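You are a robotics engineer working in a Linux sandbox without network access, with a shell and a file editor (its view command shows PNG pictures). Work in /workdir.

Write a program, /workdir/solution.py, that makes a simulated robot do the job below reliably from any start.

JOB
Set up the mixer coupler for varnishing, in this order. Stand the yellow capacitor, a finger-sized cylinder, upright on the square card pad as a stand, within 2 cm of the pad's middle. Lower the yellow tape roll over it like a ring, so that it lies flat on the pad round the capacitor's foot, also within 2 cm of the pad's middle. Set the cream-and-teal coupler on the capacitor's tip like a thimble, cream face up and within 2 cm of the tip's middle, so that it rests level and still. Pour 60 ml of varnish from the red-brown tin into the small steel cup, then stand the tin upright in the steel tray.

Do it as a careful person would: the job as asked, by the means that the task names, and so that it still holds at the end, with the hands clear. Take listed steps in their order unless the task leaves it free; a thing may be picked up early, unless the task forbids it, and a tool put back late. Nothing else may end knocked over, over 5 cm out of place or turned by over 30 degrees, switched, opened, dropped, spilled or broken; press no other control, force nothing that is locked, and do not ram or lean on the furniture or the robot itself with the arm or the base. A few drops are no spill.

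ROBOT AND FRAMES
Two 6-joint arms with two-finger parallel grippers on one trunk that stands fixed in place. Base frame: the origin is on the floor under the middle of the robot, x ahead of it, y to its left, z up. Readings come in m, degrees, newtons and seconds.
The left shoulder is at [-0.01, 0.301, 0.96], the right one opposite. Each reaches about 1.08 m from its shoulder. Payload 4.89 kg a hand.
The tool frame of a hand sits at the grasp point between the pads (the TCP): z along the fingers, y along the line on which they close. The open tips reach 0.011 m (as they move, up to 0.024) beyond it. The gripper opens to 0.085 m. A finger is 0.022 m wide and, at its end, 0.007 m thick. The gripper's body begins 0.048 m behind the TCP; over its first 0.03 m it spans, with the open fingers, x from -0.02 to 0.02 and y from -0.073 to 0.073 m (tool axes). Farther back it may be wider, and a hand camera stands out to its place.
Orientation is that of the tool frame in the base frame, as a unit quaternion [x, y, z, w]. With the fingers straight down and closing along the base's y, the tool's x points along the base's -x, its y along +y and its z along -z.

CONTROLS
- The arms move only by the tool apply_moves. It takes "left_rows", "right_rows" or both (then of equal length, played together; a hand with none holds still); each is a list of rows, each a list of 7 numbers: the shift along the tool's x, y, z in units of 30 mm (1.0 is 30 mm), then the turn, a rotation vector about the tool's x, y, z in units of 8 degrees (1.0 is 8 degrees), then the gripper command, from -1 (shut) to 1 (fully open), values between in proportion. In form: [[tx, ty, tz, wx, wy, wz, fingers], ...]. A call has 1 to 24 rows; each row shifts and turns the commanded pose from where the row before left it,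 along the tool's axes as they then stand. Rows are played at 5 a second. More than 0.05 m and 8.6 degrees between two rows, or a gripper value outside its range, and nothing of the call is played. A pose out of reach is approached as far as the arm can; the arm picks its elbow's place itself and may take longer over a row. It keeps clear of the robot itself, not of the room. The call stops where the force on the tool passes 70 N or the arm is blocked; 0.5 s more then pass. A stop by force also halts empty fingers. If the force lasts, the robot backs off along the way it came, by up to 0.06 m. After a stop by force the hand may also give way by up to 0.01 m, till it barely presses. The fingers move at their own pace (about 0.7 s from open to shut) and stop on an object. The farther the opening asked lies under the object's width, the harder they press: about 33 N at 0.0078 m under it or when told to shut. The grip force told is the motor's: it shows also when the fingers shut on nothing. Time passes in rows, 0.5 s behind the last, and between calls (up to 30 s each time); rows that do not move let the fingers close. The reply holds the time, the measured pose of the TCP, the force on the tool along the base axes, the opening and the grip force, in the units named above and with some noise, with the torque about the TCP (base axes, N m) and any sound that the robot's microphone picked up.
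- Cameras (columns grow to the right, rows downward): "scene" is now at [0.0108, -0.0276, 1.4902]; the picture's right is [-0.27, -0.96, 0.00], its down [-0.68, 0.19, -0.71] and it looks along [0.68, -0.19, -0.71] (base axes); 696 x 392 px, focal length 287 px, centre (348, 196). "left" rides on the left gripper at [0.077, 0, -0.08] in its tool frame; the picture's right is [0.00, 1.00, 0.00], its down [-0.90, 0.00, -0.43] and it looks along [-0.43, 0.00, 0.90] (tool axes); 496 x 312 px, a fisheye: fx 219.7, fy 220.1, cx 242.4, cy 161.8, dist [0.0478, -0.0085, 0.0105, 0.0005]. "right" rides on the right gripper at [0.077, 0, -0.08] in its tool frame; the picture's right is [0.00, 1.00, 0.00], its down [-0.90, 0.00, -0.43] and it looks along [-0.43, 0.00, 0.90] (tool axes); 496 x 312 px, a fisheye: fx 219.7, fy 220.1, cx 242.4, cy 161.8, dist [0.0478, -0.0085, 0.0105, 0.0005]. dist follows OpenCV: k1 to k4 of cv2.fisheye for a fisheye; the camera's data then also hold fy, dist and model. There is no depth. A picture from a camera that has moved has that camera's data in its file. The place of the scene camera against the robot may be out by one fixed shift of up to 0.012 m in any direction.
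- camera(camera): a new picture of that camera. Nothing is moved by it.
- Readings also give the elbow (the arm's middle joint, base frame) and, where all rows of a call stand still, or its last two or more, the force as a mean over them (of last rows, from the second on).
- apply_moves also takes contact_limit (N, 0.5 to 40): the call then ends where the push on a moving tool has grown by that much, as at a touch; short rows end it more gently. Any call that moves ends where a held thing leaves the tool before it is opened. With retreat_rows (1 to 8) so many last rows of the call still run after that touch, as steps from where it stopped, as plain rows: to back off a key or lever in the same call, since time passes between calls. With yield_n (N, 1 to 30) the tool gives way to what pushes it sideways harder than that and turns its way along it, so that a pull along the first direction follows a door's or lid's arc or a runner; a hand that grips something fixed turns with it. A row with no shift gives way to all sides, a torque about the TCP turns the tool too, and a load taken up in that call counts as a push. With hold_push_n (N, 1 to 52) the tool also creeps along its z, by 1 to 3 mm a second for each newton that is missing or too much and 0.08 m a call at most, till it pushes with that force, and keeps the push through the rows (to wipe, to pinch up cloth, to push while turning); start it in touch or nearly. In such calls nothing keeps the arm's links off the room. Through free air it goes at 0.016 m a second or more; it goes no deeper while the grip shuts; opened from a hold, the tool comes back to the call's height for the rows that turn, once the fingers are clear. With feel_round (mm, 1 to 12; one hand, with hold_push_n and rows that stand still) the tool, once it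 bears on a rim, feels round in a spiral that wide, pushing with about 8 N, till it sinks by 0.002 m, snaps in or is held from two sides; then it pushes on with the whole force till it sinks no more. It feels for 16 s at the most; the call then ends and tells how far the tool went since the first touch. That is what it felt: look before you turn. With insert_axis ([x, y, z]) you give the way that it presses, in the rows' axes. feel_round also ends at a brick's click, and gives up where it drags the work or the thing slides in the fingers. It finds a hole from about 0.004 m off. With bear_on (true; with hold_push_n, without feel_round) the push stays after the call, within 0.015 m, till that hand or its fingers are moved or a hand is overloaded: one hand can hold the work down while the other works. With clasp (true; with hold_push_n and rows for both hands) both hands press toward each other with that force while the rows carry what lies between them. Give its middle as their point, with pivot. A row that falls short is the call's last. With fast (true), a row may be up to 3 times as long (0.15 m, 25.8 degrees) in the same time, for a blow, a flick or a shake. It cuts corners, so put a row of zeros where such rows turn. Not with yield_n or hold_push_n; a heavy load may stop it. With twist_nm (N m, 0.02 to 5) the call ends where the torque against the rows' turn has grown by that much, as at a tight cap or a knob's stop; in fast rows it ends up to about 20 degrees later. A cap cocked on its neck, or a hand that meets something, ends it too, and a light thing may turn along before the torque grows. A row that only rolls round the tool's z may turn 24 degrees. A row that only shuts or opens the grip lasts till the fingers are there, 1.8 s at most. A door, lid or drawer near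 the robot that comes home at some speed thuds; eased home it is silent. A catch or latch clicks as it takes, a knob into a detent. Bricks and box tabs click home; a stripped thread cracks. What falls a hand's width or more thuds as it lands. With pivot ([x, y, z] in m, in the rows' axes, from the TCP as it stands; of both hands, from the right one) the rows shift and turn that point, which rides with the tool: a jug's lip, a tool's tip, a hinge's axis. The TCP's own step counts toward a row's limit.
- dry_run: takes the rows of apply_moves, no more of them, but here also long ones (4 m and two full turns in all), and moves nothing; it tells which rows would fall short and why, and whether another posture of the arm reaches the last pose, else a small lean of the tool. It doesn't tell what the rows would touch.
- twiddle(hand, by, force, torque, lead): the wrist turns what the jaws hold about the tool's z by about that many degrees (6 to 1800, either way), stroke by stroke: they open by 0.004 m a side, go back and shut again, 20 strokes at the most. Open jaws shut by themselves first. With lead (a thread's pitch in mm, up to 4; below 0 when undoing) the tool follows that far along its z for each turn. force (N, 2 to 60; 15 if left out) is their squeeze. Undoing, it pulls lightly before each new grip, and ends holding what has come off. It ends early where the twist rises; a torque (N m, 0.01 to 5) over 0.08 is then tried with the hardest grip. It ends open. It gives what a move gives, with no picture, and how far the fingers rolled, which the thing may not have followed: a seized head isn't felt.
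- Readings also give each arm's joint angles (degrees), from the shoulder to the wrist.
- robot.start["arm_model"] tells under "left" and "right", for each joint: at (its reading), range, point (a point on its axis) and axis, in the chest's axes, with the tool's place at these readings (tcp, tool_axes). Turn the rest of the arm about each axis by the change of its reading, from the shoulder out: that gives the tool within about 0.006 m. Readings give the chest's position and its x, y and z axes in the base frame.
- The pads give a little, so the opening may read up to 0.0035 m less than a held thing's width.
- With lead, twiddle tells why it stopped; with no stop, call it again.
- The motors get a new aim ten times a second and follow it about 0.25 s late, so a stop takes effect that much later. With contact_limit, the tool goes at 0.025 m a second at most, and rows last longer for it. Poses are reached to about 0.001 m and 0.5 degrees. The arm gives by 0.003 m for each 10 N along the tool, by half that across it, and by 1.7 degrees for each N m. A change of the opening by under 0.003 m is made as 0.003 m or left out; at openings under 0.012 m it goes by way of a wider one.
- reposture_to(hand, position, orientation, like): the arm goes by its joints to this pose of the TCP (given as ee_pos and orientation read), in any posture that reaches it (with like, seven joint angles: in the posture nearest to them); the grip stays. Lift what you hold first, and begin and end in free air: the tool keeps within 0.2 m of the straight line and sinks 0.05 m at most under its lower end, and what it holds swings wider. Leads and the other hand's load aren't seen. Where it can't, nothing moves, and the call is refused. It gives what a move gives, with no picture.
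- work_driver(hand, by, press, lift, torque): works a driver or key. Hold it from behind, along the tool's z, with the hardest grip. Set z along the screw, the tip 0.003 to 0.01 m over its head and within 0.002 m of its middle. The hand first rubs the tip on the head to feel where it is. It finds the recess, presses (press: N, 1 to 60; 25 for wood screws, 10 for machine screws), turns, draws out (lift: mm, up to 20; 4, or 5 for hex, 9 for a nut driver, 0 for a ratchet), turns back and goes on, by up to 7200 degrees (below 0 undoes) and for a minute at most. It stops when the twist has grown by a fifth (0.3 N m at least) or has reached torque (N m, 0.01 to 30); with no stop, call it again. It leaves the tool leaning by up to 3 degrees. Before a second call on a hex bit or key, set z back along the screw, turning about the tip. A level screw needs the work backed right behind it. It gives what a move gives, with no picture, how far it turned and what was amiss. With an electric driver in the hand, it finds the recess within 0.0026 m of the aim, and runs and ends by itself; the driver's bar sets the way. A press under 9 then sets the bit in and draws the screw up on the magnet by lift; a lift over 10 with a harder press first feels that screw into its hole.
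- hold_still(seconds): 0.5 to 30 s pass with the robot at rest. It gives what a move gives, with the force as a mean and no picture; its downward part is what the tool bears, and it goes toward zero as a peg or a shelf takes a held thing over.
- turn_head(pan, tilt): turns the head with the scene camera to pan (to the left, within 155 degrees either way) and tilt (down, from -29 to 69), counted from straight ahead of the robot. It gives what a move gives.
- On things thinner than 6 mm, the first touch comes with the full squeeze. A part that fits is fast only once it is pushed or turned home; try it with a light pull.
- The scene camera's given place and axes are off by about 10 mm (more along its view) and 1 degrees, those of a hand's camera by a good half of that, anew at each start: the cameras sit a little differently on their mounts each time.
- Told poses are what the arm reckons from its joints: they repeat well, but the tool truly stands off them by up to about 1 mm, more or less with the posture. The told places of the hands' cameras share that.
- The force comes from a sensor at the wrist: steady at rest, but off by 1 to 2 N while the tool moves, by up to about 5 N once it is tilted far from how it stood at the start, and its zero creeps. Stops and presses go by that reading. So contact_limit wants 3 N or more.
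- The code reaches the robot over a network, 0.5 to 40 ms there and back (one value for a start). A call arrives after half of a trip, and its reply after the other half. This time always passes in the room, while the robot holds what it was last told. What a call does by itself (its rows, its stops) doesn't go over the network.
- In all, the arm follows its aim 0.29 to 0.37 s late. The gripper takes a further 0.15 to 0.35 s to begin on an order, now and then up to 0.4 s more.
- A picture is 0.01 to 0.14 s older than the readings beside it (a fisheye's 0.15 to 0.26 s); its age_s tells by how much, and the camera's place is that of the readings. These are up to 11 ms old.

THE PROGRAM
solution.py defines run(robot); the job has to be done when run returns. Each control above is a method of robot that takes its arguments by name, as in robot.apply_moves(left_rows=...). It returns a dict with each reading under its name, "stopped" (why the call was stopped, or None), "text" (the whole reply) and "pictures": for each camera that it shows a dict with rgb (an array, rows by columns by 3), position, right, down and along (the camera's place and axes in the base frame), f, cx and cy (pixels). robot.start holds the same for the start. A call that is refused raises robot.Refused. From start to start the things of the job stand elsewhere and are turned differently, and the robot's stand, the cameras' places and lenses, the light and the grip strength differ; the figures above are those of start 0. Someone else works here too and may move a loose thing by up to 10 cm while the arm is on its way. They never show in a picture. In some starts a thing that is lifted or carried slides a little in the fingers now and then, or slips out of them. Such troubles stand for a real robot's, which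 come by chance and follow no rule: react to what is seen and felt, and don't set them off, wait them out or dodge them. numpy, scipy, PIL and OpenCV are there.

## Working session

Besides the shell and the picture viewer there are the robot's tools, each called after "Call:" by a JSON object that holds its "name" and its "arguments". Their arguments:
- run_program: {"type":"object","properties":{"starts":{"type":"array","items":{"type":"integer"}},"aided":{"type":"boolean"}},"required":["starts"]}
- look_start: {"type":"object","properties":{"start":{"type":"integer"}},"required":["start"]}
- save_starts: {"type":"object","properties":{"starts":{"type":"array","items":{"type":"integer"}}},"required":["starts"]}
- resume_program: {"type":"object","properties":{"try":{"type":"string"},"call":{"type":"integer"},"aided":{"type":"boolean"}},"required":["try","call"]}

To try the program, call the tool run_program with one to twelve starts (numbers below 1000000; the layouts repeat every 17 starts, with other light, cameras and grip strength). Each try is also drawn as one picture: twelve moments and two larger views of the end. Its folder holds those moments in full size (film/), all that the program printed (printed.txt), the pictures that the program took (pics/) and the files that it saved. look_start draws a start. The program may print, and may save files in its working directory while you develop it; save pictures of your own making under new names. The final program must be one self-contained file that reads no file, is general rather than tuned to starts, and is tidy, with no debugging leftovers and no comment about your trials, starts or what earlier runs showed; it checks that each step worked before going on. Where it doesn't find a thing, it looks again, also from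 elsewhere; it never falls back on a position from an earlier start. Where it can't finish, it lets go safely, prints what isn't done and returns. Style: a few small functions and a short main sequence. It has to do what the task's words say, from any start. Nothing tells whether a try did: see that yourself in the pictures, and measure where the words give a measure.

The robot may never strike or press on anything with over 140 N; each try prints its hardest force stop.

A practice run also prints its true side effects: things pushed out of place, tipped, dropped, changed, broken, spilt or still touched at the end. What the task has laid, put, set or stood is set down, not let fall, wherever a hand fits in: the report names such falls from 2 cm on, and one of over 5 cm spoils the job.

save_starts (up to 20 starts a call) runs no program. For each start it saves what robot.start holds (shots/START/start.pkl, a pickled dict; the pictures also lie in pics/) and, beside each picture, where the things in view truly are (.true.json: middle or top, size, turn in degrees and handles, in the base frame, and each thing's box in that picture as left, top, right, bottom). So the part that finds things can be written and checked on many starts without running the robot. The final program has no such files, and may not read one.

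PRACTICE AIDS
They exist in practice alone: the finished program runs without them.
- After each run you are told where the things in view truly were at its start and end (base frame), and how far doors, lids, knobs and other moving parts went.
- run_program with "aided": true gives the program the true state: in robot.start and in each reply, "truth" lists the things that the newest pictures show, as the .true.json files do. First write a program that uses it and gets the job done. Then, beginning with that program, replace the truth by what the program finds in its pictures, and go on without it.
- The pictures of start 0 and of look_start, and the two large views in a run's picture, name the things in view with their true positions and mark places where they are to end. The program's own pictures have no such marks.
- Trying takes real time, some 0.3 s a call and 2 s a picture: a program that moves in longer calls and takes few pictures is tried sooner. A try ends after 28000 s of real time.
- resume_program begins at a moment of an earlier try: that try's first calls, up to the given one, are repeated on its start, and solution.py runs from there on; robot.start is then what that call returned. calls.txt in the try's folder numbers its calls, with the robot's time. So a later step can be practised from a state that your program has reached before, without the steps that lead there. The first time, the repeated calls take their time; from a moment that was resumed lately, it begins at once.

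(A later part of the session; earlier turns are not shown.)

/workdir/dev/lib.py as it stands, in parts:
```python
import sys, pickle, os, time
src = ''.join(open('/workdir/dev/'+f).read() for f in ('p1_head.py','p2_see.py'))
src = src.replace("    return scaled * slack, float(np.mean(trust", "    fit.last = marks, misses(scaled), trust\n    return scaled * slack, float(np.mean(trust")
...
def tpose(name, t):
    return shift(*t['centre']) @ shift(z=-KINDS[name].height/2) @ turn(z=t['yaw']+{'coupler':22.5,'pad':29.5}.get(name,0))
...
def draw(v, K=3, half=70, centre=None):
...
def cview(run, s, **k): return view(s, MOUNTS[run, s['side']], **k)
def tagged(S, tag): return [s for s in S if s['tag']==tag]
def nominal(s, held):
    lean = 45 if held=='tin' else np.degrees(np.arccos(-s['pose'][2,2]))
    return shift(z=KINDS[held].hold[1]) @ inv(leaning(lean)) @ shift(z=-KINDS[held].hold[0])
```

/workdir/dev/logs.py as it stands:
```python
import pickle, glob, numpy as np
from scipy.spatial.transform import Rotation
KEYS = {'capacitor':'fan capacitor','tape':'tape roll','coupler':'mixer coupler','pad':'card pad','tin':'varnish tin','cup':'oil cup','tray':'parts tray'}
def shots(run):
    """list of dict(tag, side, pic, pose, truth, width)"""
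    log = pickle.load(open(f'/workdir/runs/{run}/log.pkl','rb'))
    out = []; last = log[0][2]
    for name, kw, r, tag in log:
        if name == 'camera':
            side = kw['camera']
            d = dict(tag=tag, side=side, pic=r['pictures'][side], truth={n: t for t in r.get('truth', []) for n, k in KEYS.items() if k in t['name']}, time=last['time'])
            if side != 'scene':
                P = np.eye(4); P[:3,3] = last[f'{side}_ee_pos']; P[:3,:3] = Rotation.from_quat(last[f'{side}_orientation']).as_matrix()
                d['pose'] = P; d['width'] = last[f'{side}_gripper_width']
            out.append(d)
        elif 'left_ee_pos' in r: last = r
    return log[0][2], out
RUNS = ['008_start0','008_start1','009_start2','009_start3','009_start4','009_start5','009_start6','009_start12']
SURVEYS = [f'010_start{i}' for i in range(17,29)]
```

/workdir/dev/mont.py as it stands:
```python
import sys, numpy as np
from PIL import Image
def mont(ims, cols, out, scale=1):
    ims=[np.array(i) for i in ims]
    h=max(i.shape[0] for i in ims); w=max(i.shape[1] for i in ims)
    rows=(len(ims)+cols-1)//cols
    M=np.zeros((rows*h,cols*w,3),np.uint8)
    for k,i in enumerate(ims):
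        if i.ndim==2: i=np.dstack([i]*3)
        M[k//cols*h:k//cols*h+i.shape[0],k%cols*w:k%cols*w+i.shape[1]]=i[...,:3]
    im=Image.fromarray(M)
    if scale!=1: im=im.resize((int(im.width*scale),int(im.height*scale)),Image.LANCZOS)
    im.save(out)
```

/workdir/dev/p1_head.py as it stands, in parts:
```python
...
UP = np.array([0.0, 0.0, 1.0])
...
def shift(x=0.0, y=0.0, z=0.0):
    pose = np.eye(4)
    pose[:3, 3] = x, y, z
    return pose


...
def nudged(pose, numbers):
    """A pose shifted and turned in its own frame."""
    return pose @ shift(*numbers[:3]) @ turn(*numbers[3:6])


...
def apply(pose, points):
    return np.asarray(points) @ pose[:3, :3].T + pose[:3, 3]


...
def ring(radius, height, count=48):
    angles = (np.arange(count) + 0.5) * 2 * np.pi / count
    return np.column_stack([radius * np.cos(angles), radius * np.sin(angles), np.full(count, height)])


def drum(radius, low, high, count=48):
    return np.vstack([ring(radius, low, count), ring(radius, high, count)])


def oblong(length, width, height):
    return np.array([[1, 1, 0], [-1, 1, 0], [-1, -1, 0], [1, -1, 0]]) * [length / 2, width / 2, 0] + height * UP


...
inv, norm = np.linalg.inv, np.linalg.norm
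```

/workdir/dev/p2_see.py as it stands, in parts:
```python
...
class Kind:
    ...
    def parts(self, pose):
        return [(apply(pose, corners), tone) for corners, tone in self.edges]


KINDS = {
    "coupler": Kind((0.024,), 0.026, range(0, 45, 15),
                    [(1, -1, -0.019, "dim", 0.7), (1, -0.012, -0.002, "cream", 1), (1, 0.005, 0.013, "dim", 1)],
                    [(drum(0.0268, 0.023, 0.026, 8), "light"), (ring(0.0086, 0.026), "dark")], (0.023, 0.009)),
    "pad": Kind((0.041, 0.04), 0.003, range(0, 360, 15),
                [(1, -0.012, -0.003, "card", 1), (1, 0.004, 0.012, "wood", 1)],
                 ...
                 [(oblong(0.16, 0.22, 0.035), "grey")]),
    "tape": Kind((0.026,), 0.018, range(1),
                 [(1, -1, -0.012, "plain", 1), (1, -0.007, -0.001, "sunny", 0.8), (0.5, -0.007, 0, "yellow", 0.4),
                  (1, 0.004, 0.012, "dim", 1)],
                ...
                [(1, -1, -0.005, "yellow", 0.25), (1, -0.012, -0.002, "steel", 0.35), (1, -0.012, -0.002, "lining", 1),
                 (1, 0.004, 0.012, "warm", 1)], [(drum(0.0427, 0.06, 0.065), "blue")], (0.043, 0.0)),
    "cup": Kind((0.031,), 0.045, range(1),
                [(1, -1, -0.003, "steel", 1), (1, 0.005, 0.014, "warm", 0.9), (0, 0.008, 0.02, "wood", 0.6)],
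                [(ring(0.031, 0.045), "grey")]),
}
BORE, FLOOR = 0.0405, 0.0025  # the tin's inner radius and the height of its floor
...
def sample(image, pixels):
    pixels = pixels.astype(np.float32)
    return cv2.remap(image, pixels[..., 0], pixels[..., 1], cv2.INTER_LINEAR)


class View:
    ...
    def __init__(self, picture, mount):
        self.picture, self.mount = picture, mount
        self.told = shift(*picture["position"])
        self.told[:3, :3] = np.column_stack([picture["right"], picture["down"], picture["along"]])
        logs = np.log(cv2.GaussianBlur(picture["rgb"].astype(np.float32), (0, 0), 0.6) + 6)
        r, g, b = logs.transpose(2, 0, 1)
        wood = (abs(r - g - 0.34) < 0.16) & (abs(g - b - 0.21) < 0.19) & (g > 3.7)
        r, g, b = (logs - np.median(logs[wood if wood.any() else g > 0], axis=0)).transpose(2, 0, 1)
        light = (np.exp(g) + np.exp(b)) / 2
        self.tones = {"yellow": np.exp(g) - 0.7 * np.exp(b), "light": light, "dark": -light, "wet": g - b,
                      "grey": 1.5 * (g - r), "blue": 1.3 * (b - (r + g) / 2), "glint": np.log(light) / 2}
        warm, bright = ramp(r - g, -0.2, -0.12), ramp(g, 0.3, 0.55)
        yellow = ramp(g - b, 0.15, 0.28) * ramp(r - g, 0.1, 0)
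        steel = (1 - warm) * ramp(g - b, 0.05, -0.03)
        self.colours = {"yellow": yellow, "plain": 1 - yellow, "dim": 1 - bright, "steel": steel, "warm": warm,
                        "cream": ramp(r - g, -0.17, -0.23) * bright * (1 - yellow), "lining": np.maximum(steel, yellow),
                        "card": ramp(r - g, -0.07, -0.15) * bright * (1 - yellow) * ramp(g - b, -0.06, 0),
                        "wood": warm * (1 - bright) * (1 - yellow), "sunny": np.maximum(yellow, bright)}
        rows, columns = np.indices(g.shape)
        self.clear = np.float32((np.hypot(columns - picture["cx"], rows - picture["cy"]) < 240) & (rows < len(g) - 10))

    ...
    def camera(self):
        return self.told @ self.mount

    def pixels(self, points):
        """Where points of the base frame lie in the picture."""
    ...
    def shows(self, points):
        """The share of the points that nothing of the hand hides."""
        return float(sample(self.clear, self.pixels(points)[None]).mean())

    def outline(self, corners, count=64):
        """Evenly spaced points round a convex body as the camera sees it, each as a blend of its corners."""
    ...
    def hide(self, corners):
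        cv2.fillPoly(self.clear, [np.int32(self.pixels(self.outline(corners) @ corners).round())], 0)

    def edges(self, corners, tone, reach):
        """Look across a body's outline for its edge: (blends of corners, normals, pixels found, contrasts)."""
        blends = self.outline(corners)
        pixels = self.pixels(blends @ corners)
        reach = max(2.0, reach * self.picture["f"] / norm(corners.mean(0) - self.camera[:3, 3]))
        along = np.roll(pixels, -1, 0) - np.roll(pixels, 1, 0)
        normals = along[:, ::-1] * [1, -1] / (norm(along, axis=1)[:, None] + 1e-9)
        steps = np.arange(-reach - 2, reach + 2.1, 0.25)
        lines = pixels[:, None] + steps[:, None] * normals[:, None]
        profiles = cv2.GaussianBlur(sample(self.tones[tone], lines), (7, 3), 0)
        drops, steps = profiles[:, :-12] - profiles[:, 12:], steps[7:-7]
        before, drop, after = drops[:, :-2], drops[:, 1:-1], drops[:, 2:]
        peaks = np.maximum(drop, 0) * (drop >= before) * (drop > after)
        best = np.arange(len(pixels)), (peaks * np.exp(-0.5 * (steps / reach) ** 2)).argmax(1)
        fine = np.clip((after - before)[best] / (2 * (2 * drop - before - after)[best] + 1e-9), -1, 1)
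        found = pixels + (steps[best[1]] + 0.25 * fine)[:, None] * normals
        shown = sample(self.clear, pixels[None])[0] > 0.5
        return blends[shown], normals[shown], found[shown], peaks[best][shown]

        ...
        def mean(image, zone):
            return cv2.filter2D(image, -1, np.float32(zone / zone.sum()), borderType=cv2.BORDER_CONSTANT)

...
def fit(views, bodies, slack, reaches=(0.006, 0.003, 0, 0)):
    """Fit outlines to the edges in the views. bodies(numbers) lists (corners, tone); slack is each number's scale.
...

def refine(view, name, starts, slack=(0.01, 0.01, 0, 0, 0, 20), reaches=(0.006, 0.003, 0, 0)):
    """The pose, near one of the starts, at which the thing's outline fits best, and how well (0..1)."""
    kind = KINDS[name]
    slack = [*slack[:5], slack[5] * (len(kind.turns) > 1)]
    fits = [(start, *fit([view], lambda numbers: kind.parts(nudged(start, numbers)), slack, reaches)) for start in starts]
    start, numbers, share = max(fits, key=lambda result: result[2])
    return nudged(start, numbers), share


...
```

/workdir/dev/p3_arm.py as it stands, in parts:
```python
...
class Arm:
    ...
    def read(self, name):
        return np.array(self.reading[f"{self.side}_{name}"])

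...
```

```bash
cd /workdir/dev; python - <<'E'
s=open('p2_see.py').read()
s=s.replace('''[(1, -1, -0.003, "steel", 1), (1, 0.005, 0.014, "warm", 0.9)],
''','''
                [(1, -1, -0.003, "steel", 1), (1, 0.005, 0.014, "warm", 0.9), (0, 0.008, 0.02, "wood", 0.6)],
''').replace("range(1), \n","range(1),\n")
s=s.replace('"wood": warm * (1 - bright),','"wood": warm * (1 - bright) * (1 - yellow),')
s=s.replace("slack=(0.01, 0.01, 0.0003, 0, 0, 20)","slack=(0.01, 0.01, 0, 0, 0, 20)")
open('p2_see.py','w').write(s)
E
cat > t_track.py <<'E'
from lib import *
import collections
CASES = [('hover capacitor','capacitor'),('around capacitor','capacitor'),('near capacitor','pad'),('over capacitor','pad'),('down capacitor','pad'),('placed capacitor','capacitor'),('placed capacitor','pad'),
 ('hover tape','tape'),('around tape','tape'),('near tape','capacitor'),('over tape','capacitor'),('near tape','pad'),('placed tape','tape'),('placed tape','capacitor'),('placed tape','pad'),('hover coupler','coupler'),('around coupler','coupler'),('near coupler','capacitor'),('over coupler','capacitor'),('down coupler','capacitor'),('near coupler','tape'),('over coupler','tape'),('placed coupler','coupler'),('placed coupler','tape'),('placed coupler','capacitor'),('placed coupler','pad'),
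 ('hover tin','tin'),('behind tin','tin'),('around tin','tin'),('cupnear tin','cup'),('pour0 tin','cup'),('pour20 tin','cup'),('pour35 tin','cup'),('pour48 tin','cup'),('pour63 tin','cup'),('cupend','cup'),('near tin','tray'),('over tin','tray'),('placed tin','tin'),('placed tin','tray')]
R = collections.defaultdict(list)
for run in RUNS:
    st,S = shots(run)
    for tag,n in CASES:
        for s in tagged(S,tag)[:1]:
            T = {}
            for q in S:
                T.update(q['truth'])
                if q is s: break
            p = tpose(n,T[n]); v = cview(run,s)
            held = tag.split()[-1]
            if tag.split()[0][:4] in ('near','over','down','pour','cupn') and held in s['truth']:
                v.hide(apply(s['pose'] @ nominal(s,held), drum(KINDS[held].half[0]+.003, 0, KINDS[held].height)))
            c = KINDS[n].parts(p)[0][0]; shown = v.shows(v.outline(c)@c)
            q, sh = refine(v, n, [shift(.002,-.002)@p])
            R[tag,n].append(f'{1000*norm((q-p)[:2,3]):4.1f} {sh:.2f} {shown:.1f}')
for k in CASES: print(f'{k[0]:17s}{k[1][:4]:4s}', ' |'.join(R[k]))
E
python t_track.py
```

```text
hover capacitor  capa  0.4 0.89 1.0 | 1.0 0.84 1.0 | 1.6 0.89 1.0 | 0.5 0.97 1.0 | 0.8 0.94 1.0 | 0.4 0.95 1.0 | 0.3 0.91 1.0 | 1.1 0.89 1.0
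around capacitor capa  0.5 1.00 1.0 | 2.0 0.88 1.0 | 3.7 0.87 0.4 | 0.3 0.98 1.0 | 0.5 1.00 1.0 | 0.1 1.00 1.0 | 1.1 1.00 1.0 | 1.8 0.98 1.0
near capacitor   pad   1.6 0.98 0.7 | 0.7 0.78 0.8 | 1.0 0.74 0.8 | 0.7 1.00 0.8 | 0.5 1.00 0.8 | 0.9 0.98 0.8 | 1.1 0.78 0.8 | 1.2 1.00 0.7
over capacitor   pad   2.3 1.00 0.5 | 1.1 0.80 0.5 | 0.7 0.88 0.6 | 0.7 1.00 0.5 | 0.7 1.00 0.5 | 1.2 1.00 0.5 | 0.8 0.94 0.5 | 1.6 1.00 0.5
down capacitor   pad   1.7 0.94 0.5 | 2.0 0.68 0.6 | 0.8 0.78 0.6 | 0.2 0.95 0.7 | 0.3 0.80 0.7 | 0.7 1.00 0.5 | 1.1 0.77 0.7 | 1.3 0.86 0.6
placed capacitor capa  1.0 0.75 1.0 | 1.5 0.73 1.0 |10.4 0.83 0.5 | 0.2 0.91 1.0 | 0.6 0.89 1.0 | 0.8 0.75 1.0 | 1.0 0.74 1.0 | 1.3 0.71 1.0
placed capacitor pad   1.8 0.91 1.0 | 2.3 0.75 1.0 | 0.6 0.75 1.0 | 0.8 0.95 1.0 | 0.2 0.94 1.0 | 0.6 0.92 1.0 | 1.7 0.77 1.0 | 0.1 0.86 1.0
hover tape       tape  0.8 1.00 1.0 | 1.2 1.00 1.0 | 0.7 1.00 1.0 | 0.1 1.00 1.0 | 0.7 1.00 1.0 | 0.1 1.00 1.0 | 0.8 1.00 1.0 | 1.4 1.00 1.0
around tape      tape  0.7 0.98 1.0 | 2.1 0.50 1.0 | 1.0 0.90 1.0 | 0.5 1.00 1.0 | 0.6 1.00 1.0 | 0.2 1.00 1.0 | 0.5 0.73 1.0 | 1.9 1.00 1.0
near tape        capa  1.1 1.00 0.7 | 1.1 1.00 0.4 | 0.5 1.00 1.0 | 0.3 1.00 0.8 | 0.7 1.00 0.8 | 0.1 1.00 0.8 | 1.3 1.00 0.8
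over tape        capa  2.8 0.00 0.0 | 2.8 0.00 0.0 | 2.8 0.00 0.0 | 2.8 0.00 0.0 | 2.8 0.00 0.0 | 2.8 0.00 0.0 | 2.8 0.00 0.0
near tape        pad   1.5 1.00 0.6 | 0.4 0.81 0.5 | 2.8 0.00 0.0 | 0.7 1.00 0.7 | 0.5 1.00 0.7 | 0.8 0.84 0.7 | 0.6 0.86 0.7
placed tape      tape  0.8 0.80 1.0 | 1.4 0.67 1.0 | 0.7 0.80 1.0 | 0.6 0.76 1.0 | 0.4 0.73 1.0 | 2.8 0.00 0.4 | 1.0 0.75 1.0
placed tape      capa  1.1 0.92 1.0 | 1.2 1.00 1.0 | 0.8 0.73 1.0 | 0.7 0.84 1.0 | 0.2 0.97 1.0 | 0.1 0.81 1.0 | 1.6 0.95 1.0
placed tape      pad   1.5 0.81 1.0 | 2.2 0.70 1.0 | 2.8 0.00 0.0 | 0.2 1.00 1.0 | 0.4 0.88 1.0 | 0.7 0.81 1.0 | 0.6 0.84 1.0
hover coupler    coup  0.8 1.00 1.0 | 0.7 0.98 1.0 | 1.7 0.95 1.0 | 1.5 1.00 1.0 | 0.7 1.00 1.0 | 0.6 1.00 1.0 | 1.2 1.00 1.0
around coupler   coup  1.0 0.85 1.0 | 1.4 0.56 1.0 | 0.9 0.66 1.0 | 0.3 1.00 1.0 | 0.6 0.88 1.0 | 1.6 0.68 1.0 | 1.9 0.81 1.0
near coupler     capa  1.1 1.00 1.0 | 0.8 1.00 0.9 | 0.4 1.00 1.0 | 0.6 1.00 1.0 | 0.6 1.00 1.0 | 1.6 1.00 0.9 | 1.8 1.00 1.0
over coupler     capa  2.8 0.00 0.0 | 2.8 0.00 0.0 | 2.8 0.00 0.0 | 2.8 0.00 0.0 | 2.8 0.00 0.0 | 2.8 0.00 0.0 | 2.8 0.00 0.0
down coupler     capa  2.8 0.00 0.0 | 2.8 0.00 0.0 | 2.8 0.00 0.0 | 2.8 0.00 0.0 | 2.8 0.00 0.0 | 2.8 0.00 0.0 | 2.8 0.00 0.0
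near coupler     tape  1.1 0.99 0.7 | 1.3 0.78 0.7 | 1.0 0.75 0.7 | 0.6 0.97 0.8 | 0.2 0.84 0.8 | 0.8 0.94 1.0 | 0.7 1.00 0.8
over coupler     tape  2.8 0.00 0.0 | 2.8 0.00 0.1 | 2.8 0.00 0.0 | 2.8 0.00 0.2 | 2.8 0.00 0.2 | 1.3 0.98 1.0 | 2.8 0.00 0.1
placed coupler   coup  0.5 0.98 1.0 | 0.5 0.89 1.0 | 0.6 0.81 1.0 | 0.5 1.00 1.0 | 0.3 0.98 1.0 | 1.3 1.00 1.0 | 1.0 0.98 1.0
placed coupler   tape  1.0 0.14 1.0 | 3.7 0.09 1.0 | 1.0 0.16 1.0 | 1.1 0.11 1.0 | 0.4 0.21 1.0 | 1.7 0.99 0.6 | 1.3 0.17 1.0
placed coupler   capa  2.8 0.11 1.0 | 2.3 0.10 1.0 |10.6 0.17 1.0 | 3.0 0.19 1.0 | 1.8 0.19 1.0 | 1.2 0.17 1.0 | 1.8 0.15 1.0
placed coupler   pad   2.0 0.80 1.0 | 0.9 0.62 1.0 | 2.8 0.00 0.0 | 1.5 0.83 1.0 | 1.1 0.72 1.0 | 1.1 0.70 1.0 | 2.0 0.72 1.0
hover tin        tin   0.8 1.00 1.0 | 0.3 0.96 1.0 | 0.8 0.99 1.0 | 1.2 0.84 1.0 | 0.6 1.00 1.0 | 0.6 0.52 1.0 | 1.3 0.98 1.0
behind tin       tin   0.8 0.98 0.9 | 1.2 0.32 0.9 | 1.4 0.45 0.9 | 1.2 0.35 0.9 | 0.6 0.45 0.9 | 0.4 0.38 0.9 | 0.3 0.39 0.9
around tin       tin   1.0 1.00 0.5 | 0.5 0.74 0.5 | 1.1 0.89 0.4 | 0.9 0.77 0.5 | 1.1 0.78 0.5 | 1.2 0.68 0.5 | 1.5 0.85 0.4
cupnear tin      cup   2.8 0.00 0.2 | 2.8 0.00 0.4 | 2.8 0.00 0.3 | 2.8 0.00 0.3 | 2.8 0.00 0.4 | 2.8 0.00 0.2
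pour0 tin        cup   2.8 0.00 0.0 | 2.8 0.00 0.0 | 2.8 0.00 0.0 | 2.8 0.00 0.0 | 2.8 0.00 0.0 | 2.8 0.00 0.0
pour20 tin       cup   0.7 0.66 0.5 | 2.0 0.75 0.5 | 1.8 0.83 0.5 | 0.8 0.80 0.5 | 2.4 0.75 0.6 | 2.4 0.84 0.5
pour35 tin       cup   1.3 0.52 0.7 | 2.3 0.53 0.7 | 1.2 0.62 0.7 | 1.0 0.59 0.7 | 2.5 0.56 0.7 | 2.2 0.53 0.7
pour48 tin       cup   1.8 0.30 0.8 | 2.9 0.38 0.8 | 1.5 0.44 0.8 | 0.8 0.47 0.8 | 2.2 0.47 0.8 | 2.4 0.46 0.8
pour63 tin       cup   2.0 0.41 0.8 | 1.8 0.40 0.8 | 1.7 0.55 0.8 | 1.1 0.44 0.8 | 2.2 0.44 0.8 | 2.2 0.44 0.8
cupend           cup   0.8 0.55 1.0 | 3.0 0.41 1.0 | 0.6 0.42 1.0 | 3.1 0.53 1.0 | 1.9 0.45 1.0 | 2.3 0.46 1.0
near tin         tray  0.8 0.97 0.6 | 2.9 0.84 0.6 | 2.7 0.79 0.6 | 0.8 0.85 0.5 | 2.7 0.62 0.6 | 3.7 0.75 0.4
over tin         tray  2.8 0.00 0.2 | 2.8 0.00 0.3 | 2.8 0.00 0.2 | 2.8 0.00 0.3 | 2.8 0.00 0.3 | 2.8 0.00 0.2
placed tin       tin   7.9 0.04 1.0 | 6.3 0.08 1.0 | 5.9 0.07 1.0 | 2.9 0.00 1.0 | 7.0 0.05 1.0 | 9.7 0.07 1.0
placed tin       tray  1.4 0.74 0.6 | 2.5 0.69 0.6 | 1.7 0.74 0.7 | 0.4 0.66 0.6 | 2.4 0.53 0.7 | 2.8 0.71 0.5
```

```bash
cd /workdir/dev; cat > t_v.py <<'E'
from lib import *
ims=[]
for run in ['008_start1','009_start3','009_start6']:
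    st,S = shots(run)
    for tag,n in [('hover tin','tin'),('behind tin','tin'),('placed tin','tin'),('pour35 tin','cup'),('cupend','cup')]:
        s = tagged(S,tag)[0]; v = cview(run,s); p = tpose(n,s['truth'][n])
        q, sh = refine(v, n, [p], slack=(.001,.001,0,0,0,0), reaches=(0,0)); ims.append(draw(v,2,80))
mont(ims,5,'../pics/m.png')
E
python t_v.py
```

```text
(no output)
```

View /workdir/pics/m.png

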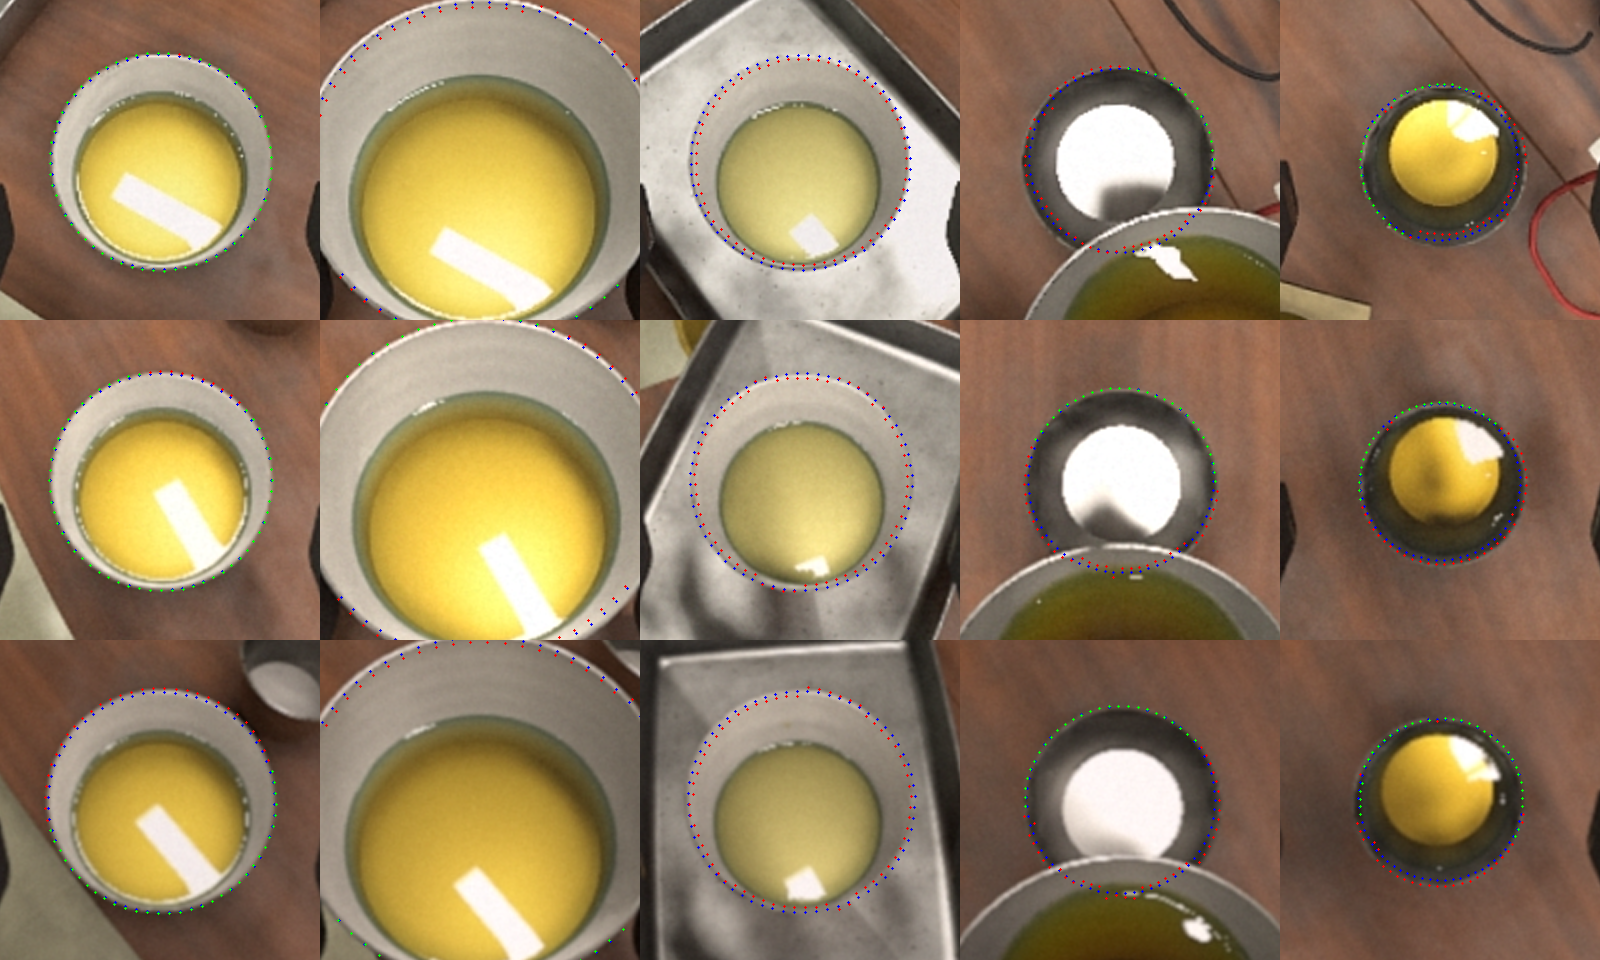

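```bash
cd /workdir/dev; python - <<'E'
s=open('p2_see.py').read()
s=s.replace('''        profiles = cv2.GaussianBlur(sample(self.tones[tone], lines), (7, 3), 0)
        drops, steps = profiles[:, :-12] - profiles[:, 12:], steps[7:-7]
''','''        profiles = np.array([cv2.GaussianBlur(sample(self.tones[tone], lines), (7, 3), 0) for tone in tones.split()])
        drops, steps = (profiles[..., :-12] - profiles[..., 12:]).max(0), steps[7:-7]
''').replace("def edges(self, corners, tone, reach)","def edges(self, corners, tones, reach)")
s=s.replace('''"glint": np.log(light) / 2}''','''"glint": np.log(light) / 2, "shade": -np.log(light) / 2}''')
open('p2_see.py','w').write(s)
E
cat > t_track2.py <<'E'
from lib import *
import collections
D = collections.defaultdict(list)
CASES = [('calib tin','tin'),('hover tin','tin'),('behind tin','tin'),('around tin','tin'),('placed tin','tin'),('hover tin','cup'),('pour20 tin','cup'),('pour35 tin','cup'),('pour48 tin','cup'),('pour63 tin','cup'),('cupend','cup'),('near tin','tray'),('placed tin','tray')]
for run in RUNS:
    st,S = shots(run)
    for tag,n in CASES:
        for s in tagged(S,tag)[:1]:
            if n not in s['truth']: continue
            v = cview(run,s); held = tag.split()[-1]
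            if tag.split()[0][:4] in ('near','over','down','pour','cupn') and held in s['truth']:
                v.hide(apply(s['pose'] @ nominal(s,held), drum(KINDS[held].half[0]+.003, 0, KINDS[held].height)))
            D[tag,n].append((v, tpose(n,s['truth'][n])))
V = {'tin': [[(drum(0.0427, 0.06, 0.065), t)] for t in ('blue glint','grey glint shade')],
     'cup': [[(ring(r, 0.045), t)] for r,t in ((.031,'grey'),(.0315,'grey glint'),(.031,'grey glint shade'))]+[[(ring(.031, 0.045), 'grey glint shade'),(ring(r, 0.002), 'light')] for r in (.0245,.026)],
     'tray': [[(oblong(0.16, 0.22, 0.035), t)] for t in ('grey','grey glint shade')]}
for n in V:
  for e in V[n]:
    KINDS[n].edges = e; print(n, [(round(float(abs(c[:,0]).max()),4), t) for c,t in e])
    for (tag,m), L in D.items():
        if m != n: continue
        o=[]
        for v,p in L:
            q, sh = refine(v, n, [shift(.002,-.002)@p]); fs = max(refine(v, n, [shift(*d)@p])[1] for d in [(.025,0),(0,.025),(-.03,-.03),(.05,-.05)])
            o.append(f'{1000*norm((q-p)[:2,3]):3.1f} {sh:.2f}/{fs:.1f}')
        print(f'   {tag:11s}', ' |'.join(o))
E
python t_track2.py
```

```text
tin [(0.0426, 'blue glint')]
   hover tin   0.7 1.00/0.2 |0.1 1.00/0.2 |1.0 1.00/0.1 |1.1 1.00/0.2 |0.6 1.00/0.1 |0.8 0.83/0.1 |1.2 1.00/0.2
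   behind tin  0.5 0.98/0.2 |1.4 0.40/0.2 |1.7 0.49/0.2 |1.3 0.34/0.2 |0.9 0.53/0.2 |0.3 0.43/0.2 |0.4 0.44/0.2
   around tin  1.1 0.96/0.2 |0.6 0.71/0.2 |1.0 0.96/0.2 |0.9 0.80/0.1 |0.9 0.97/0.2 |1.0 0.71/0.2 |1.3 0.89/0.2
   placed tin  5.9 0.12/0.2 |6.2 0.12/0.2 |4.7 0.15/0.1 |0.4 0.31/0.2 |1.3 0.38/0.2 |1.3 0.33/0.1
   calib tin   1.1 0.67/0.1 |1.8 0.95/0.1 |0.5 0.99/0.1 |0.2 0.95/0.1 |3.9 0.97/0.2
tin [(0.0426, 'grey glint shade')]
   hover tin   0.7 0.98/0.2 |0.2 1.00/0.2 |1.0 1.00/0.1 |1.2 1.00/0.1 |0.5 1.00/0.2 |0.7 0.72/0.1 |1.2 1.00/0.2
   behind tin  0.5 1.00/0.2 |1.3 0.59/0.2 |1.8 0.57/0.2 |1.6 0.45/0.1 |0.9 0.53/0.2 |0.3 0.65/0.1 |0.4 0.44/0.2
   around tin  1.1 0.96/0.1 |0.6 0.71/0.2 |1.0 0.93/0.2 |0.8 0.83/0.2 |0.9 0.97/0.2 |1.0 0.71/0.2 |1.3 0.92/0.2
   placed tin  0.7 0.64/0.2 |1.1 0.79/0.2 |4.5 0.30/0.2 |3.1 0.26/0.2 |2.3 0.34/0.2 |1.6 0.43/0.2
   calib tin   1.5 0.92/0.2 |1.6 1.00/0.2 |0.7 1.00/0.2 |0.1 0.98/0.2 |3.7 0.92/0.2
cup [(0.0309, 'grey')]
   hover tin   2.8 0.00/0.0 |0.3 0.61/0.6 |2.8 0.00/0.0 |1.9 0.56/0.6 |2.8 0.00/0.0 |1.8 0.45/0.5 |2.8 0.00/0.0
   pour20 tin  0.7 0.66/0.1 |2.0 0.75/0.3 |1.8 0.83/0.9 |0.8 0.80/0.8 |2.4 0.75/0.1 |2.4 0.84/0.7
   pour35 tin  1.3 0.52/0.0 |2.3 0.53/0.2 |1.2 0.62/0.0 |1.0 0.59/0.1 |2.5 0.56/0.1 |2.2 0.53/0.0
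   pour48 tin  1.8 0.30/0.0 |2.9 0.38/0.2 |1.5 0.44/0.0 |0.8 0.47/0.1 |2.2 0.47/0.1 |2.4 0.46/0.0
   pour63 tin  2.0 0.41/0.2 |1.8 0.40/0.2 |1.7 0.55/0.1 |1.1 0.44/0.1 |2.2 0.44/0.1 |2.2 0.44/0.1
   cupend      0.8 0.55/0.0 |3.0 0.41/0.1 |0.6 0.42/0.1 |3.1 0.53/0.2 |1.9 0.45/0.1 |2.3 0.46/0.1
cup [(0.0314, 'grey glint')]
   hover tin   2.8 0.00/0.0 |0.5 0.66/0.2 |2.8 0.00/0.0 |1.5 0.66/0.7 |2.8 0.00/0.0 |0.7 0.52/0.6 |2.8 0.00/0.0
   pour20 tin  0.5 0.93/0.1 |1.6 0.80/0.3 |1.1 0.91/0.1 |0.3 0.97/0.2 |1.8 0.97/0.2 |1.8 0.85/0.1
   pour35 tin  0.9 0.62/0.1 |1.8 0.52/0.2 |0.8 0.65/0.1 |0.7 0.63/0.1 |1.9 0.73/0.1 |1.6 0.68/0.1
   pour48 tin  1.2 0.41/0.1 |2.3 0.42/0.4 |1.1 0.60/0.2 |0.3 0.53/0.2 |1.8 0.37/0.1 |1.7 0.61/0.1
   pour63 tin  1.4 0.42/0.3 |1.7 0.44/0.2 |1.1 0.58/0.3 |0.4 0.46/0.1 |1.7 0.60/0.2 |1.8 0.55/0.2
   cupend      0.8 0.60/0.1 |2.5 0.44/0.2 |0.5 0.55/0.2 |2.7 0.55/0.1 |0.9 0.52/0.2 |1.8 0.47/0.1
cup [(0.0309, 'grey glint shade')]
   hover tin   2.8 0.00/0.0 |4.9 0.80/0.4 |2.8 0.00/0.0 |1.9 0.59/0.2 |2.8 0.00/0.0 |1.4 0.55/0.2 |2.8 0.00/0.0
   pour20 tin  0.9 0.94/0.2 |1.7 0.78/0.2 |1.3 0.80/0.1 |1.0 1.00/0.2 |2.4 0.81/0.2 |2.3 0.86/0.1
   pour35 tin  0.6 0.71/0.2 |1.0 0.53/0.4 |1.3 0.72/0.1 |0.9 0.69/0.2 |1.5 0.75/0.2 |0.7 0.60/0.1
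   pour48 tin  0.7 0.70/0.2 |1.4 0.63/0.3 |1.4 0.80/0.2 |1.1 0.72/0.2 |1.0 0.92/0.3 |0.6 0.78/0.2
   pour63 tin  0.7 0.66/0.3 |0.9 0.49/0.3 |1.3 0.53/0.3 |0.8 0.63/0.2 |0.8 0.64/0.2 |1.0 0.52/0.3
   cupend      0.9 0.95/0.1 |2.9 0.65/0.3 |3.2 0.64/0.1 |1.6 0.80/0.2 |1.5 0.69/0.2 |2.4 0.48/0.1
cup [(0.0309, 'grey glint shade'), (0.0244, 'light')]
   hover tin   2.8 0.00/0.0 |5.0 0.46/0.2 |2.8 0.00/0.0 |2.1 0.42/0.2 |2.8 0.00/0.0 |2.1 0.39/0.2 |2.8 0.00/0.1
   pour20 tin  1.0 0.96/0.3 |1.6 0.88/0.2 |1.5 0.76/0.2 |0.8 1.00/0.2 |2.4 0.84/0.1 |1.4 0.80/0.2
   pour35 tin  0.7 0.72/0.2 |1.3 0.61/0.2 |1.2 0.60/0.1 |0.7 0.65/0.2 |1.6 0.59/0.2 |1.0 0.60/0.2
   pour48 tin  0.8 0.43/0.2 |1.7 0.41/0.2 |1.5 0.68/0.2 |1.0 0.38/0.2 |1.0 0.53/0.1 |2.3 0.54/0.2
   pour63 tin  0.7 0.33/0.2 |1.7 0.37/0.2 |1.3 0.27/0.1 |0.8 0.30/0.1 |0.8 0.29/0.1 |1.0 0.30/0.1
   cupend      0.5 0.54/0.1 |3.8 0.44/0.1 |3.4 0.49/0.1 |0.9 0.55/0.1 |2.6 0.55/0.1 |2.9 0.41/0.1
cup [(0.0309, 'grey glint shade'), (0.0259, 'light')]
   hover tin   2.8 0.00/0.0 |5.2 0.42/0.2 |2.8 0.00/0.0 |1.8 0.50/0.1 |2.8 0.00/0.0 |0.9 0.45/0.2 |2.8 0.00/0.0
   pour20 tin  0.6 0.91/0.1 |1.1 0.73/0.2 |1.5 0.78/0.2 |1.4 0.81/0.2 |1.0 0.70/0.2 |0.5 0.86/0.3
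   pour35 tin  0.5 0.55/0.2 |1.0 0.63/0.2 |1.1 0.67/0.2 |1.0 0.76/0.2 |1.3 0.89/0.1 |0.1 0.68/0.2
   pour48 tin  0.6 0.68/0.2 |0.8 0.68/0.2 |1.5 0.57/0.1 |1.1 0.68/0.2 |1.0 0.78/0.2 |0.6 0.81/0.2
   pour63 tin  0.7 0.35/0.2 |0.9 0.34/0.2 |1.3 0.35/0.2 |0.8 0.34/0.1 |0.8 0.37/0.1 |1.0 0.25/0.1
   cupend      1.4 0.92/0.1 |2.3 0.72/0.2 |2.5 0.81/0.1 |1.9 0.64/0.1 |1.4 0.74/0.1 |2.0 0.70/0.1
tray [(0.08, 'grey')]
   near tin    0.8 0.97/0.4 |2.9 0.84/0.4 |2.7 0.79/0.5 |0.8 0.85/0.4 |2.7 0.62/0.3 |3.7 0.75/0.4
   placed tin  1.4 0.74/0.2 |2.5 0.69/0.3 |1.7 0.74/0.4 |0.4 0.66/0.3 |2.4 0.53/0.3 |2.8 0.71/0.3
tray [(0.08, 'grey glint shade')]
   near tin    1.4 0.80/0.3 |3.1 0.97/0.5 |2.8 0.70/0.5 |4.1 0.74/0.4 |2.9 0.75/0.6 |3.9 0.93/0.6
   placed tin  1.6 0.74/0.4 |0.8 0.75/0.7 |1.0 0.80/0.4 |1.4 0.63/0.4 |2.9 0.93/0.6 |2.9 0.84/0.5
```

```bash
cd /workdir/dev; python - <<'E'
s=open('p2_see.py').read()
s=s.replace('''[(drum(0.0427, 0.06, 0.065), "blue")]''','''[(drum(0.0427, 0.06, 0.065), "grey glint shade")]''')
s=s.replace('''[(ring(0.031, 0.045), "grey")]''','''[(ring(0.031, 0.045), "grey glint shade")]''')
s=s.replace('''        reach = max(2.0, reach * self.picture["f"] / norm(corners.mean(0) - self.camera[:3, 3]))
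''','''        scale = self.picture["f"] / norm(corners.mean(0) - self.camera[:3, 3])
        reach = max(2.0, max(reach, 0.0012) * scale)
''')
s=s.replace('''        return blends[shown], normals[shown], found[shown], peaks[best][shown]''','''        return blends[shown], normals[shown] / max(1.0, 0.0008 * scale), found[shown], peaks[best][shown]''')
s+='''

def true_mount(views, name, poses):
    """How the camera really sits, from views of one thing and where each one saw it: (mount, pose, share)."""
    def seated(numbers):
        for view in views:
            view.mount = nudged(np.eye(4), numbers)
        return nudged(poses[0], [*numbers[6:9], 0, 0, numbers[9]])

    def misses(scaled):
        middle = apply(seated(scaled * slack), top)
        return np.append([view.pixels(middle) for view in views] - seen, 0.3 * scaled)

    kind = KINDS[name]
    top, spin = kind.height * UP, 20 * (len(kind.turns) > 1)
    seen = np.array([view.pixels(apply(pose, top)) for view, pose in zip(views, poses)])
    slack = np.array([0.007] * 3 + [1] * 3 + [0.02, 0.02, 0, 0])
    rough = least_squares(misses, np.zeros(10), loss="soft_l1").x * slack
    fine, share = fit(views, lambda numbers: kind.parts(seated(rough + numbers)),
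                      [0.005] * 3 + [1] * 3 + [0.01, 0.01, 0.002, spin], (0.003, 0, 0))
    pose = seated(rough + fine)
    pose[2, 3] = poses[0][2, 3]
    return views[0].mount, pose, share


# ---------------------------------------------------------------- the varnish
# A level is the height of the varnish's surface over the middle of the tin's floor.

def volume(tin, level):
    """Millilitres below a level in a tilted tin."""
    across = np.linspace(-BORE, BORE, 200)
    depths = (level + across * norm(tin[2, :2])) / tin[2, 2]
    return 1e6 * np.pi * BORE ** 2 * np.average(np.maximum(depths, 0), weights=np.sqrt(BORE ** 2 - across ** 2))


def brim(tin):
    """The level at which the varnish runs over the lip."""
    return (KINDS["tin"].height - FLOOR) * tin[2, 2] - BORE * norm(tin[2, :2])


def pool(tin, level):
    """Corners of the varnish's surface in a tilted tin."""
    corners, uphill = ring(BORE, 0), tin[2, :2]
    depths = (level - corners[:, :2] @ uphill) / tin[2, 2]
    corners[:, :2] += np.outer(np.minimum(depths, 0), uphill) * tin[2, 2] / (uphill @ uphill)
    corners[:, 2] = np.clip(FLOOR + depths, FLOOR, KINDS["tin"].height)
    return apply(tin, corners)


def gauge(view, tin):
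    """Look into the tilted tin: the millilitres in it, those that it could hold at this tilt, and the fit's share."""
    def seated(numbers):
        return nudged(tin @ top, numbers) @ inv(top)

    def bodies(numbers):
        pose = seated(numbers)
        return KINDS["tin"].parts(pose) + [(pool(pose, level + numbers[6]), "wet"),
                                           (apply(pose, ring(BORE - 0.0018, FLOOR)), "glint")]

    top = shift(z=KINDS["tin"].height)
    levels = np.arange(0.008 - BORE * norm(tin[2, :2]), brim(tin) + 0.005, 0.001)
    level = max(levels, key=lambda trial: np.minimum(view.edges(pool(tin, trial), "wet", 0)[3], 0.3).sum())
    numbers, share = fit([view], bodies, [0.003, 0.001, 0.003, 1, 2, 0, 0.005], (0.003, 0.0015, 0, 0))
    tin = seated(numbers)
    return volume(tin, level + numbers[6]), volume(tin, brim(tin)), share
'''
open('p2_see.py','w').write(s)
E
cat > t_gauge.py <<'E'
from lib import *
import time
def held(v, n, pose):
    return refine(v, n, [shift(z=-d)@pose for d in (0,.004,.008)], slack=(.003,.001,.003,0,0,0), reaches=(.003,.0015,0))
TAGS = ['pour20','pour35','pour42','pour48','pour54','pour59','pour63','back45']
for run in RUNS:
    st,S = shots(run)
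    if not tagged(S,'back0 tin'): continue
    o=[]; t0=time.time()
    for w in TAGS:
        s = tagged(S, w+' tin')[0]; v = cview(run,s,fingers=False)
        p, hs = held(v, 'tin', s['pose']@nominal(s,'tin'))
        ml, cap, sh = gauge(v, p)
        o.append(f"{ml:5.1f}/{cap:3.0f} {sh:.2f} {hs:.1f}")
    print(run[-6:], '|'.join(o), round((time.time()-t0)/8,2))
E
python t_gauge.py; python t_track.py | grep -E "tin|around|placed"
```

```text
start0 146.5/242 0.63 0.9|142.1/171 0.63 0.9|139.7/138 0.65 0.9|110.5/108 0.65 0.8| 84.0/ 81 0.69 0.9| 64.7/ 63 0.69 0.9| 51.0/ 49 0.67 0.9| 50.2/121 0.68 0.9 0.14
start1  93.8/238 0.62 0.9|117.0/175 0.67 1.0|117.3/137 0.67 0.9|111.0/106 0.69 1.0| 83.1/ 81 0.74 1.0| 65.6/ 62 0.70 1.0| 51.8/ 50 0.70 0.9| 49.4/121 0.72 0.9 0.14
start2  87.8/240 0.54 0.9|114.5/188 0.64 0.9|114.8/148 0.64 0.9|113.9/116 0.63 0.8| 92.8/ 91 0.63 0.9| 70.1/ 68 0.66 0.9| 58.0/ 55 0.64 0.9| 56.1/130 0.67 0.9 0.13
start3 116.4/235 0.58 0.9|133.2/177 0.67 1.0|133.2/136 0.69 1.0|110.7/107 0.72 1.0| 82.9/ 81 0.72 1.0| 64.7/ 64 0.73 1.0| 54.4/ 51 0.69 0.9| 52.5/122 0.74 1.0 0.13
start4 112.9/234 0.60 0.8|138.0/173 0.65 1.0|138.5/137 0.67 1.0|112.0/109 0.69 1.0| 85.1/ 83 0.71 1.0| 66.6/ 63 0.70 0.9| 52.0/ 51 0.70 0.9| 50.6/123 0.71 1.0 0.13
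start6  86.5/235 0.54 0.9|120.6/176 0.65 0.9|121.4/141 0.68 1.0|110.5/108 0.69 1.0| 83.8/ 83 0.68 1.0| 65.7/ 63 0.61 0.9| 51.4/ 50 0.61 0.9| 51.0/123 0.71 1.0 0.12
around capacitor capa  0.4 1.00 1.0 | 2.0 1.00 1.0 | 3.7 0.87 0.4 | 0.3 1.00 1.0 | 0.5 1.00 1.0 | 0.1 1.00 1.0 | 1.1 1.00 1.0 | 1.8 1.00 1.0
placed capacitor capa  1.0 0.75 1.0 | 1.5 0.73 1.0 |10.4 0.83 0.5 | 0.2 0.91 1.0 | 0.6 0.89 1.0 | 0.8 0.75 1.0 | 1.0 0.74 1.0 | 1.3 0.71 1.0
placed capacitor pad   1.8 0.91 1.0 | 2.3 0.75 1.0 | 0.6 0.75 1.0 | 0.8 0.95 1.0 | 0.2 0.94 1.0 | 0.6 0.92 1.0 | 1.7 0.77 1.0 | 0.1 0.86 1.0
around tape      tape  0.7 1.00 1.0 | 2.0 0.72 1.0 | 1.0 1.00 1.0 | 0.5 1.00 1.0 | 0.6 1.00 1.0 | 0.2 1.00 1.0 | 0.4 0.98 1.0 | 1.9 1.00 1.0
placed tape      tape  0.8 0.80 1.0 | 1.4 0.67 1.0 | 0.7 0.80 1.0 | 0.6 0.76 1.0 | 0.4 0.73 1.0 | 2.8 0.00 0.4 | 1.0 0.75 1.0
placed tape      capa  1.1 0.92 1.0 | 1.2 1.00 1.0 | 0.8 0.73 1.0 | 0.7 0.88 1.0 | 0.2 0.97 1.0 | 0.1 0.81 1.0 | 1.6 0.95 1.0
placed tape      pad   1.5 0.81 1.0 | 2.2 0.70 1.0 | 2.8 0.00 0.0 | 0.2 1.00 1.0 | 0.4 0.88 1.0 | 0.7 0.81 1.0 | 0.6 0.84 1.0
around coupler   coup  0.9 1.00 1.0 | 1.5 0.66 1.0 | 0.9 0.84 1.0 | 0.3 1.00 1.0 | 0.6 1.00 1.0 | 1.6 1.00 1.0 | 1.9 1.00 1.0
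placed coupler   coup  0.5 0.98 1.0 | 0.5 0.89 1.0 | 0.6 0.81 1.0 | 0.5 1.00 1.0 | 0.3 0.98 1.0 | 1.3 1.00 1.0 | 1.0 0.98 1.0
placed coupler   tape  1.0 0.14 1.0 | 3.7 0.09 1.0 | 1.0 0.16 1.0 | 1.1 0.11 1.0 | 0.4 0.21 1.0 | 1.7 0.99 0.6 | 1.3 0.17 1.0
placed coupler   capa  2.8 0.11 1.0 | 2.3 0.10 1.0 |10.6 0.17 1.0 | 3.0 0.19 1.0 | 1.8 0.19 1.0 | 1.2 0.17 1.0 | 1.8 0.15 1.0
placed coupler   pad   2.0 0.80 1.0 | 0.9 0.62 1.0 | 2.8 0.00 0.0 | 1.5 0.83 1.0 | 1.1 0.72 1.0 | 1.1 0.70 1.0 | 2.0 0.72 1.0
hover tin        tin   0.7 1.00 1.0 | 0.2 1.00 1.0 | 1.0 1.00 1.0 | 1.2 1.00 1.0 | 0.5 1.00 1.0 | 0.7 0.84 1.0 | 1.2 1.00 1.0
behind tin       tin   0.5 1.00 0.9 | 0.7 0.62 0.9 | 1.6 0.75 0.9 | 1.4 0.61 0.9 | 1.0 0.98 0.9 | 0.3 0.63 0.9 | 0.5 0.58 0.9
around tin       tin   1.1 1.00 0.5 | 0.5 0.81 0.5 | 1.0 1.00 0.4 | 0.9 1.00 0.5 | 0.9 0.98 0.5 | 1.0 0.90 0.5 | 1.3 0.96 0.4
cupnear tin      cup   2.8 0.00 0.2 | 2.8 0.00 0.4 | 2.8 0.00 0.3 | 2.8 0.00 0.3 | 2.8 0.00 0.4 | 2.8 0.00 0.2
pour0 tin        cup   2.8 0.00 0.0 | 2.8 0.00 0.0 | 2.8 0.00 0.0 | 2.8 0.00 0.0 | 2.8 0.00 0.0 | 2.8 0.00 0.0
pour20 tin       cup   0.9 0.94 0.5 | 1.7 0.78 0.5 | 1.3 0.80 0.5 | 1.0 1.00 0.5 | 2.4 0.81 0.6 | 2.3 0.86 0.5
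pour35 tin       cup   0.6 0.76 0.7 | 1.1 0.66 0.7 | 1.3 0.76 0.7 | 0.9 0.76 0.7 | 1.5 0.75 0.7 | 0.7 0.66 0.7
pour48 tin       cup   0.7 0.74 0.8 | 1.3 0.78 0.8 | 1.4 0.80 0.8 | 1.1 0.76 0.8 | 1.0 0.92 0.8 | 0.6 0.86 0.8
pour63 tin       cup   0.9 0.76 0.8 | 1.0 0.55 0.8 | 1.3 0.61 0.8 | 0.9 0.70 0.8 | 0.8 0.70 0.8 | 1.0 0.71 0.8
near tin         tray  0.8 0.97 0.6 | 2.9 0.84 0.6 | 2.7 0.79 0.6 | 0.8 0.85 0.5 | 2.7 0.62 0.6 | 3.7 0.75 0.4
over tin         tray  2.8 0.00 0.2 | 2.8 0.00 0.3 | 2.8 0.00 0.2 | 2.8 0.00 0.3 | 2.8 0.00 0.3 | 2.8 0.00 0.2
placed tin       tin   0.7 0.64 1.0 | 1.1 0.79 1.0 | 4.5 0.30 1.0 | 3.1 0.26 1.0 | 2.6 0.33 1.0 | 1.6 0.43 1.0
placed tin       tray  1.4 0.74 0.6 | 2.5 0.69 0.6 | 1.7 0.74 0.7 | 0.4 0.66 0.6 | 2.4 0.53 0.7 | 2.8 0.71 0.5
```

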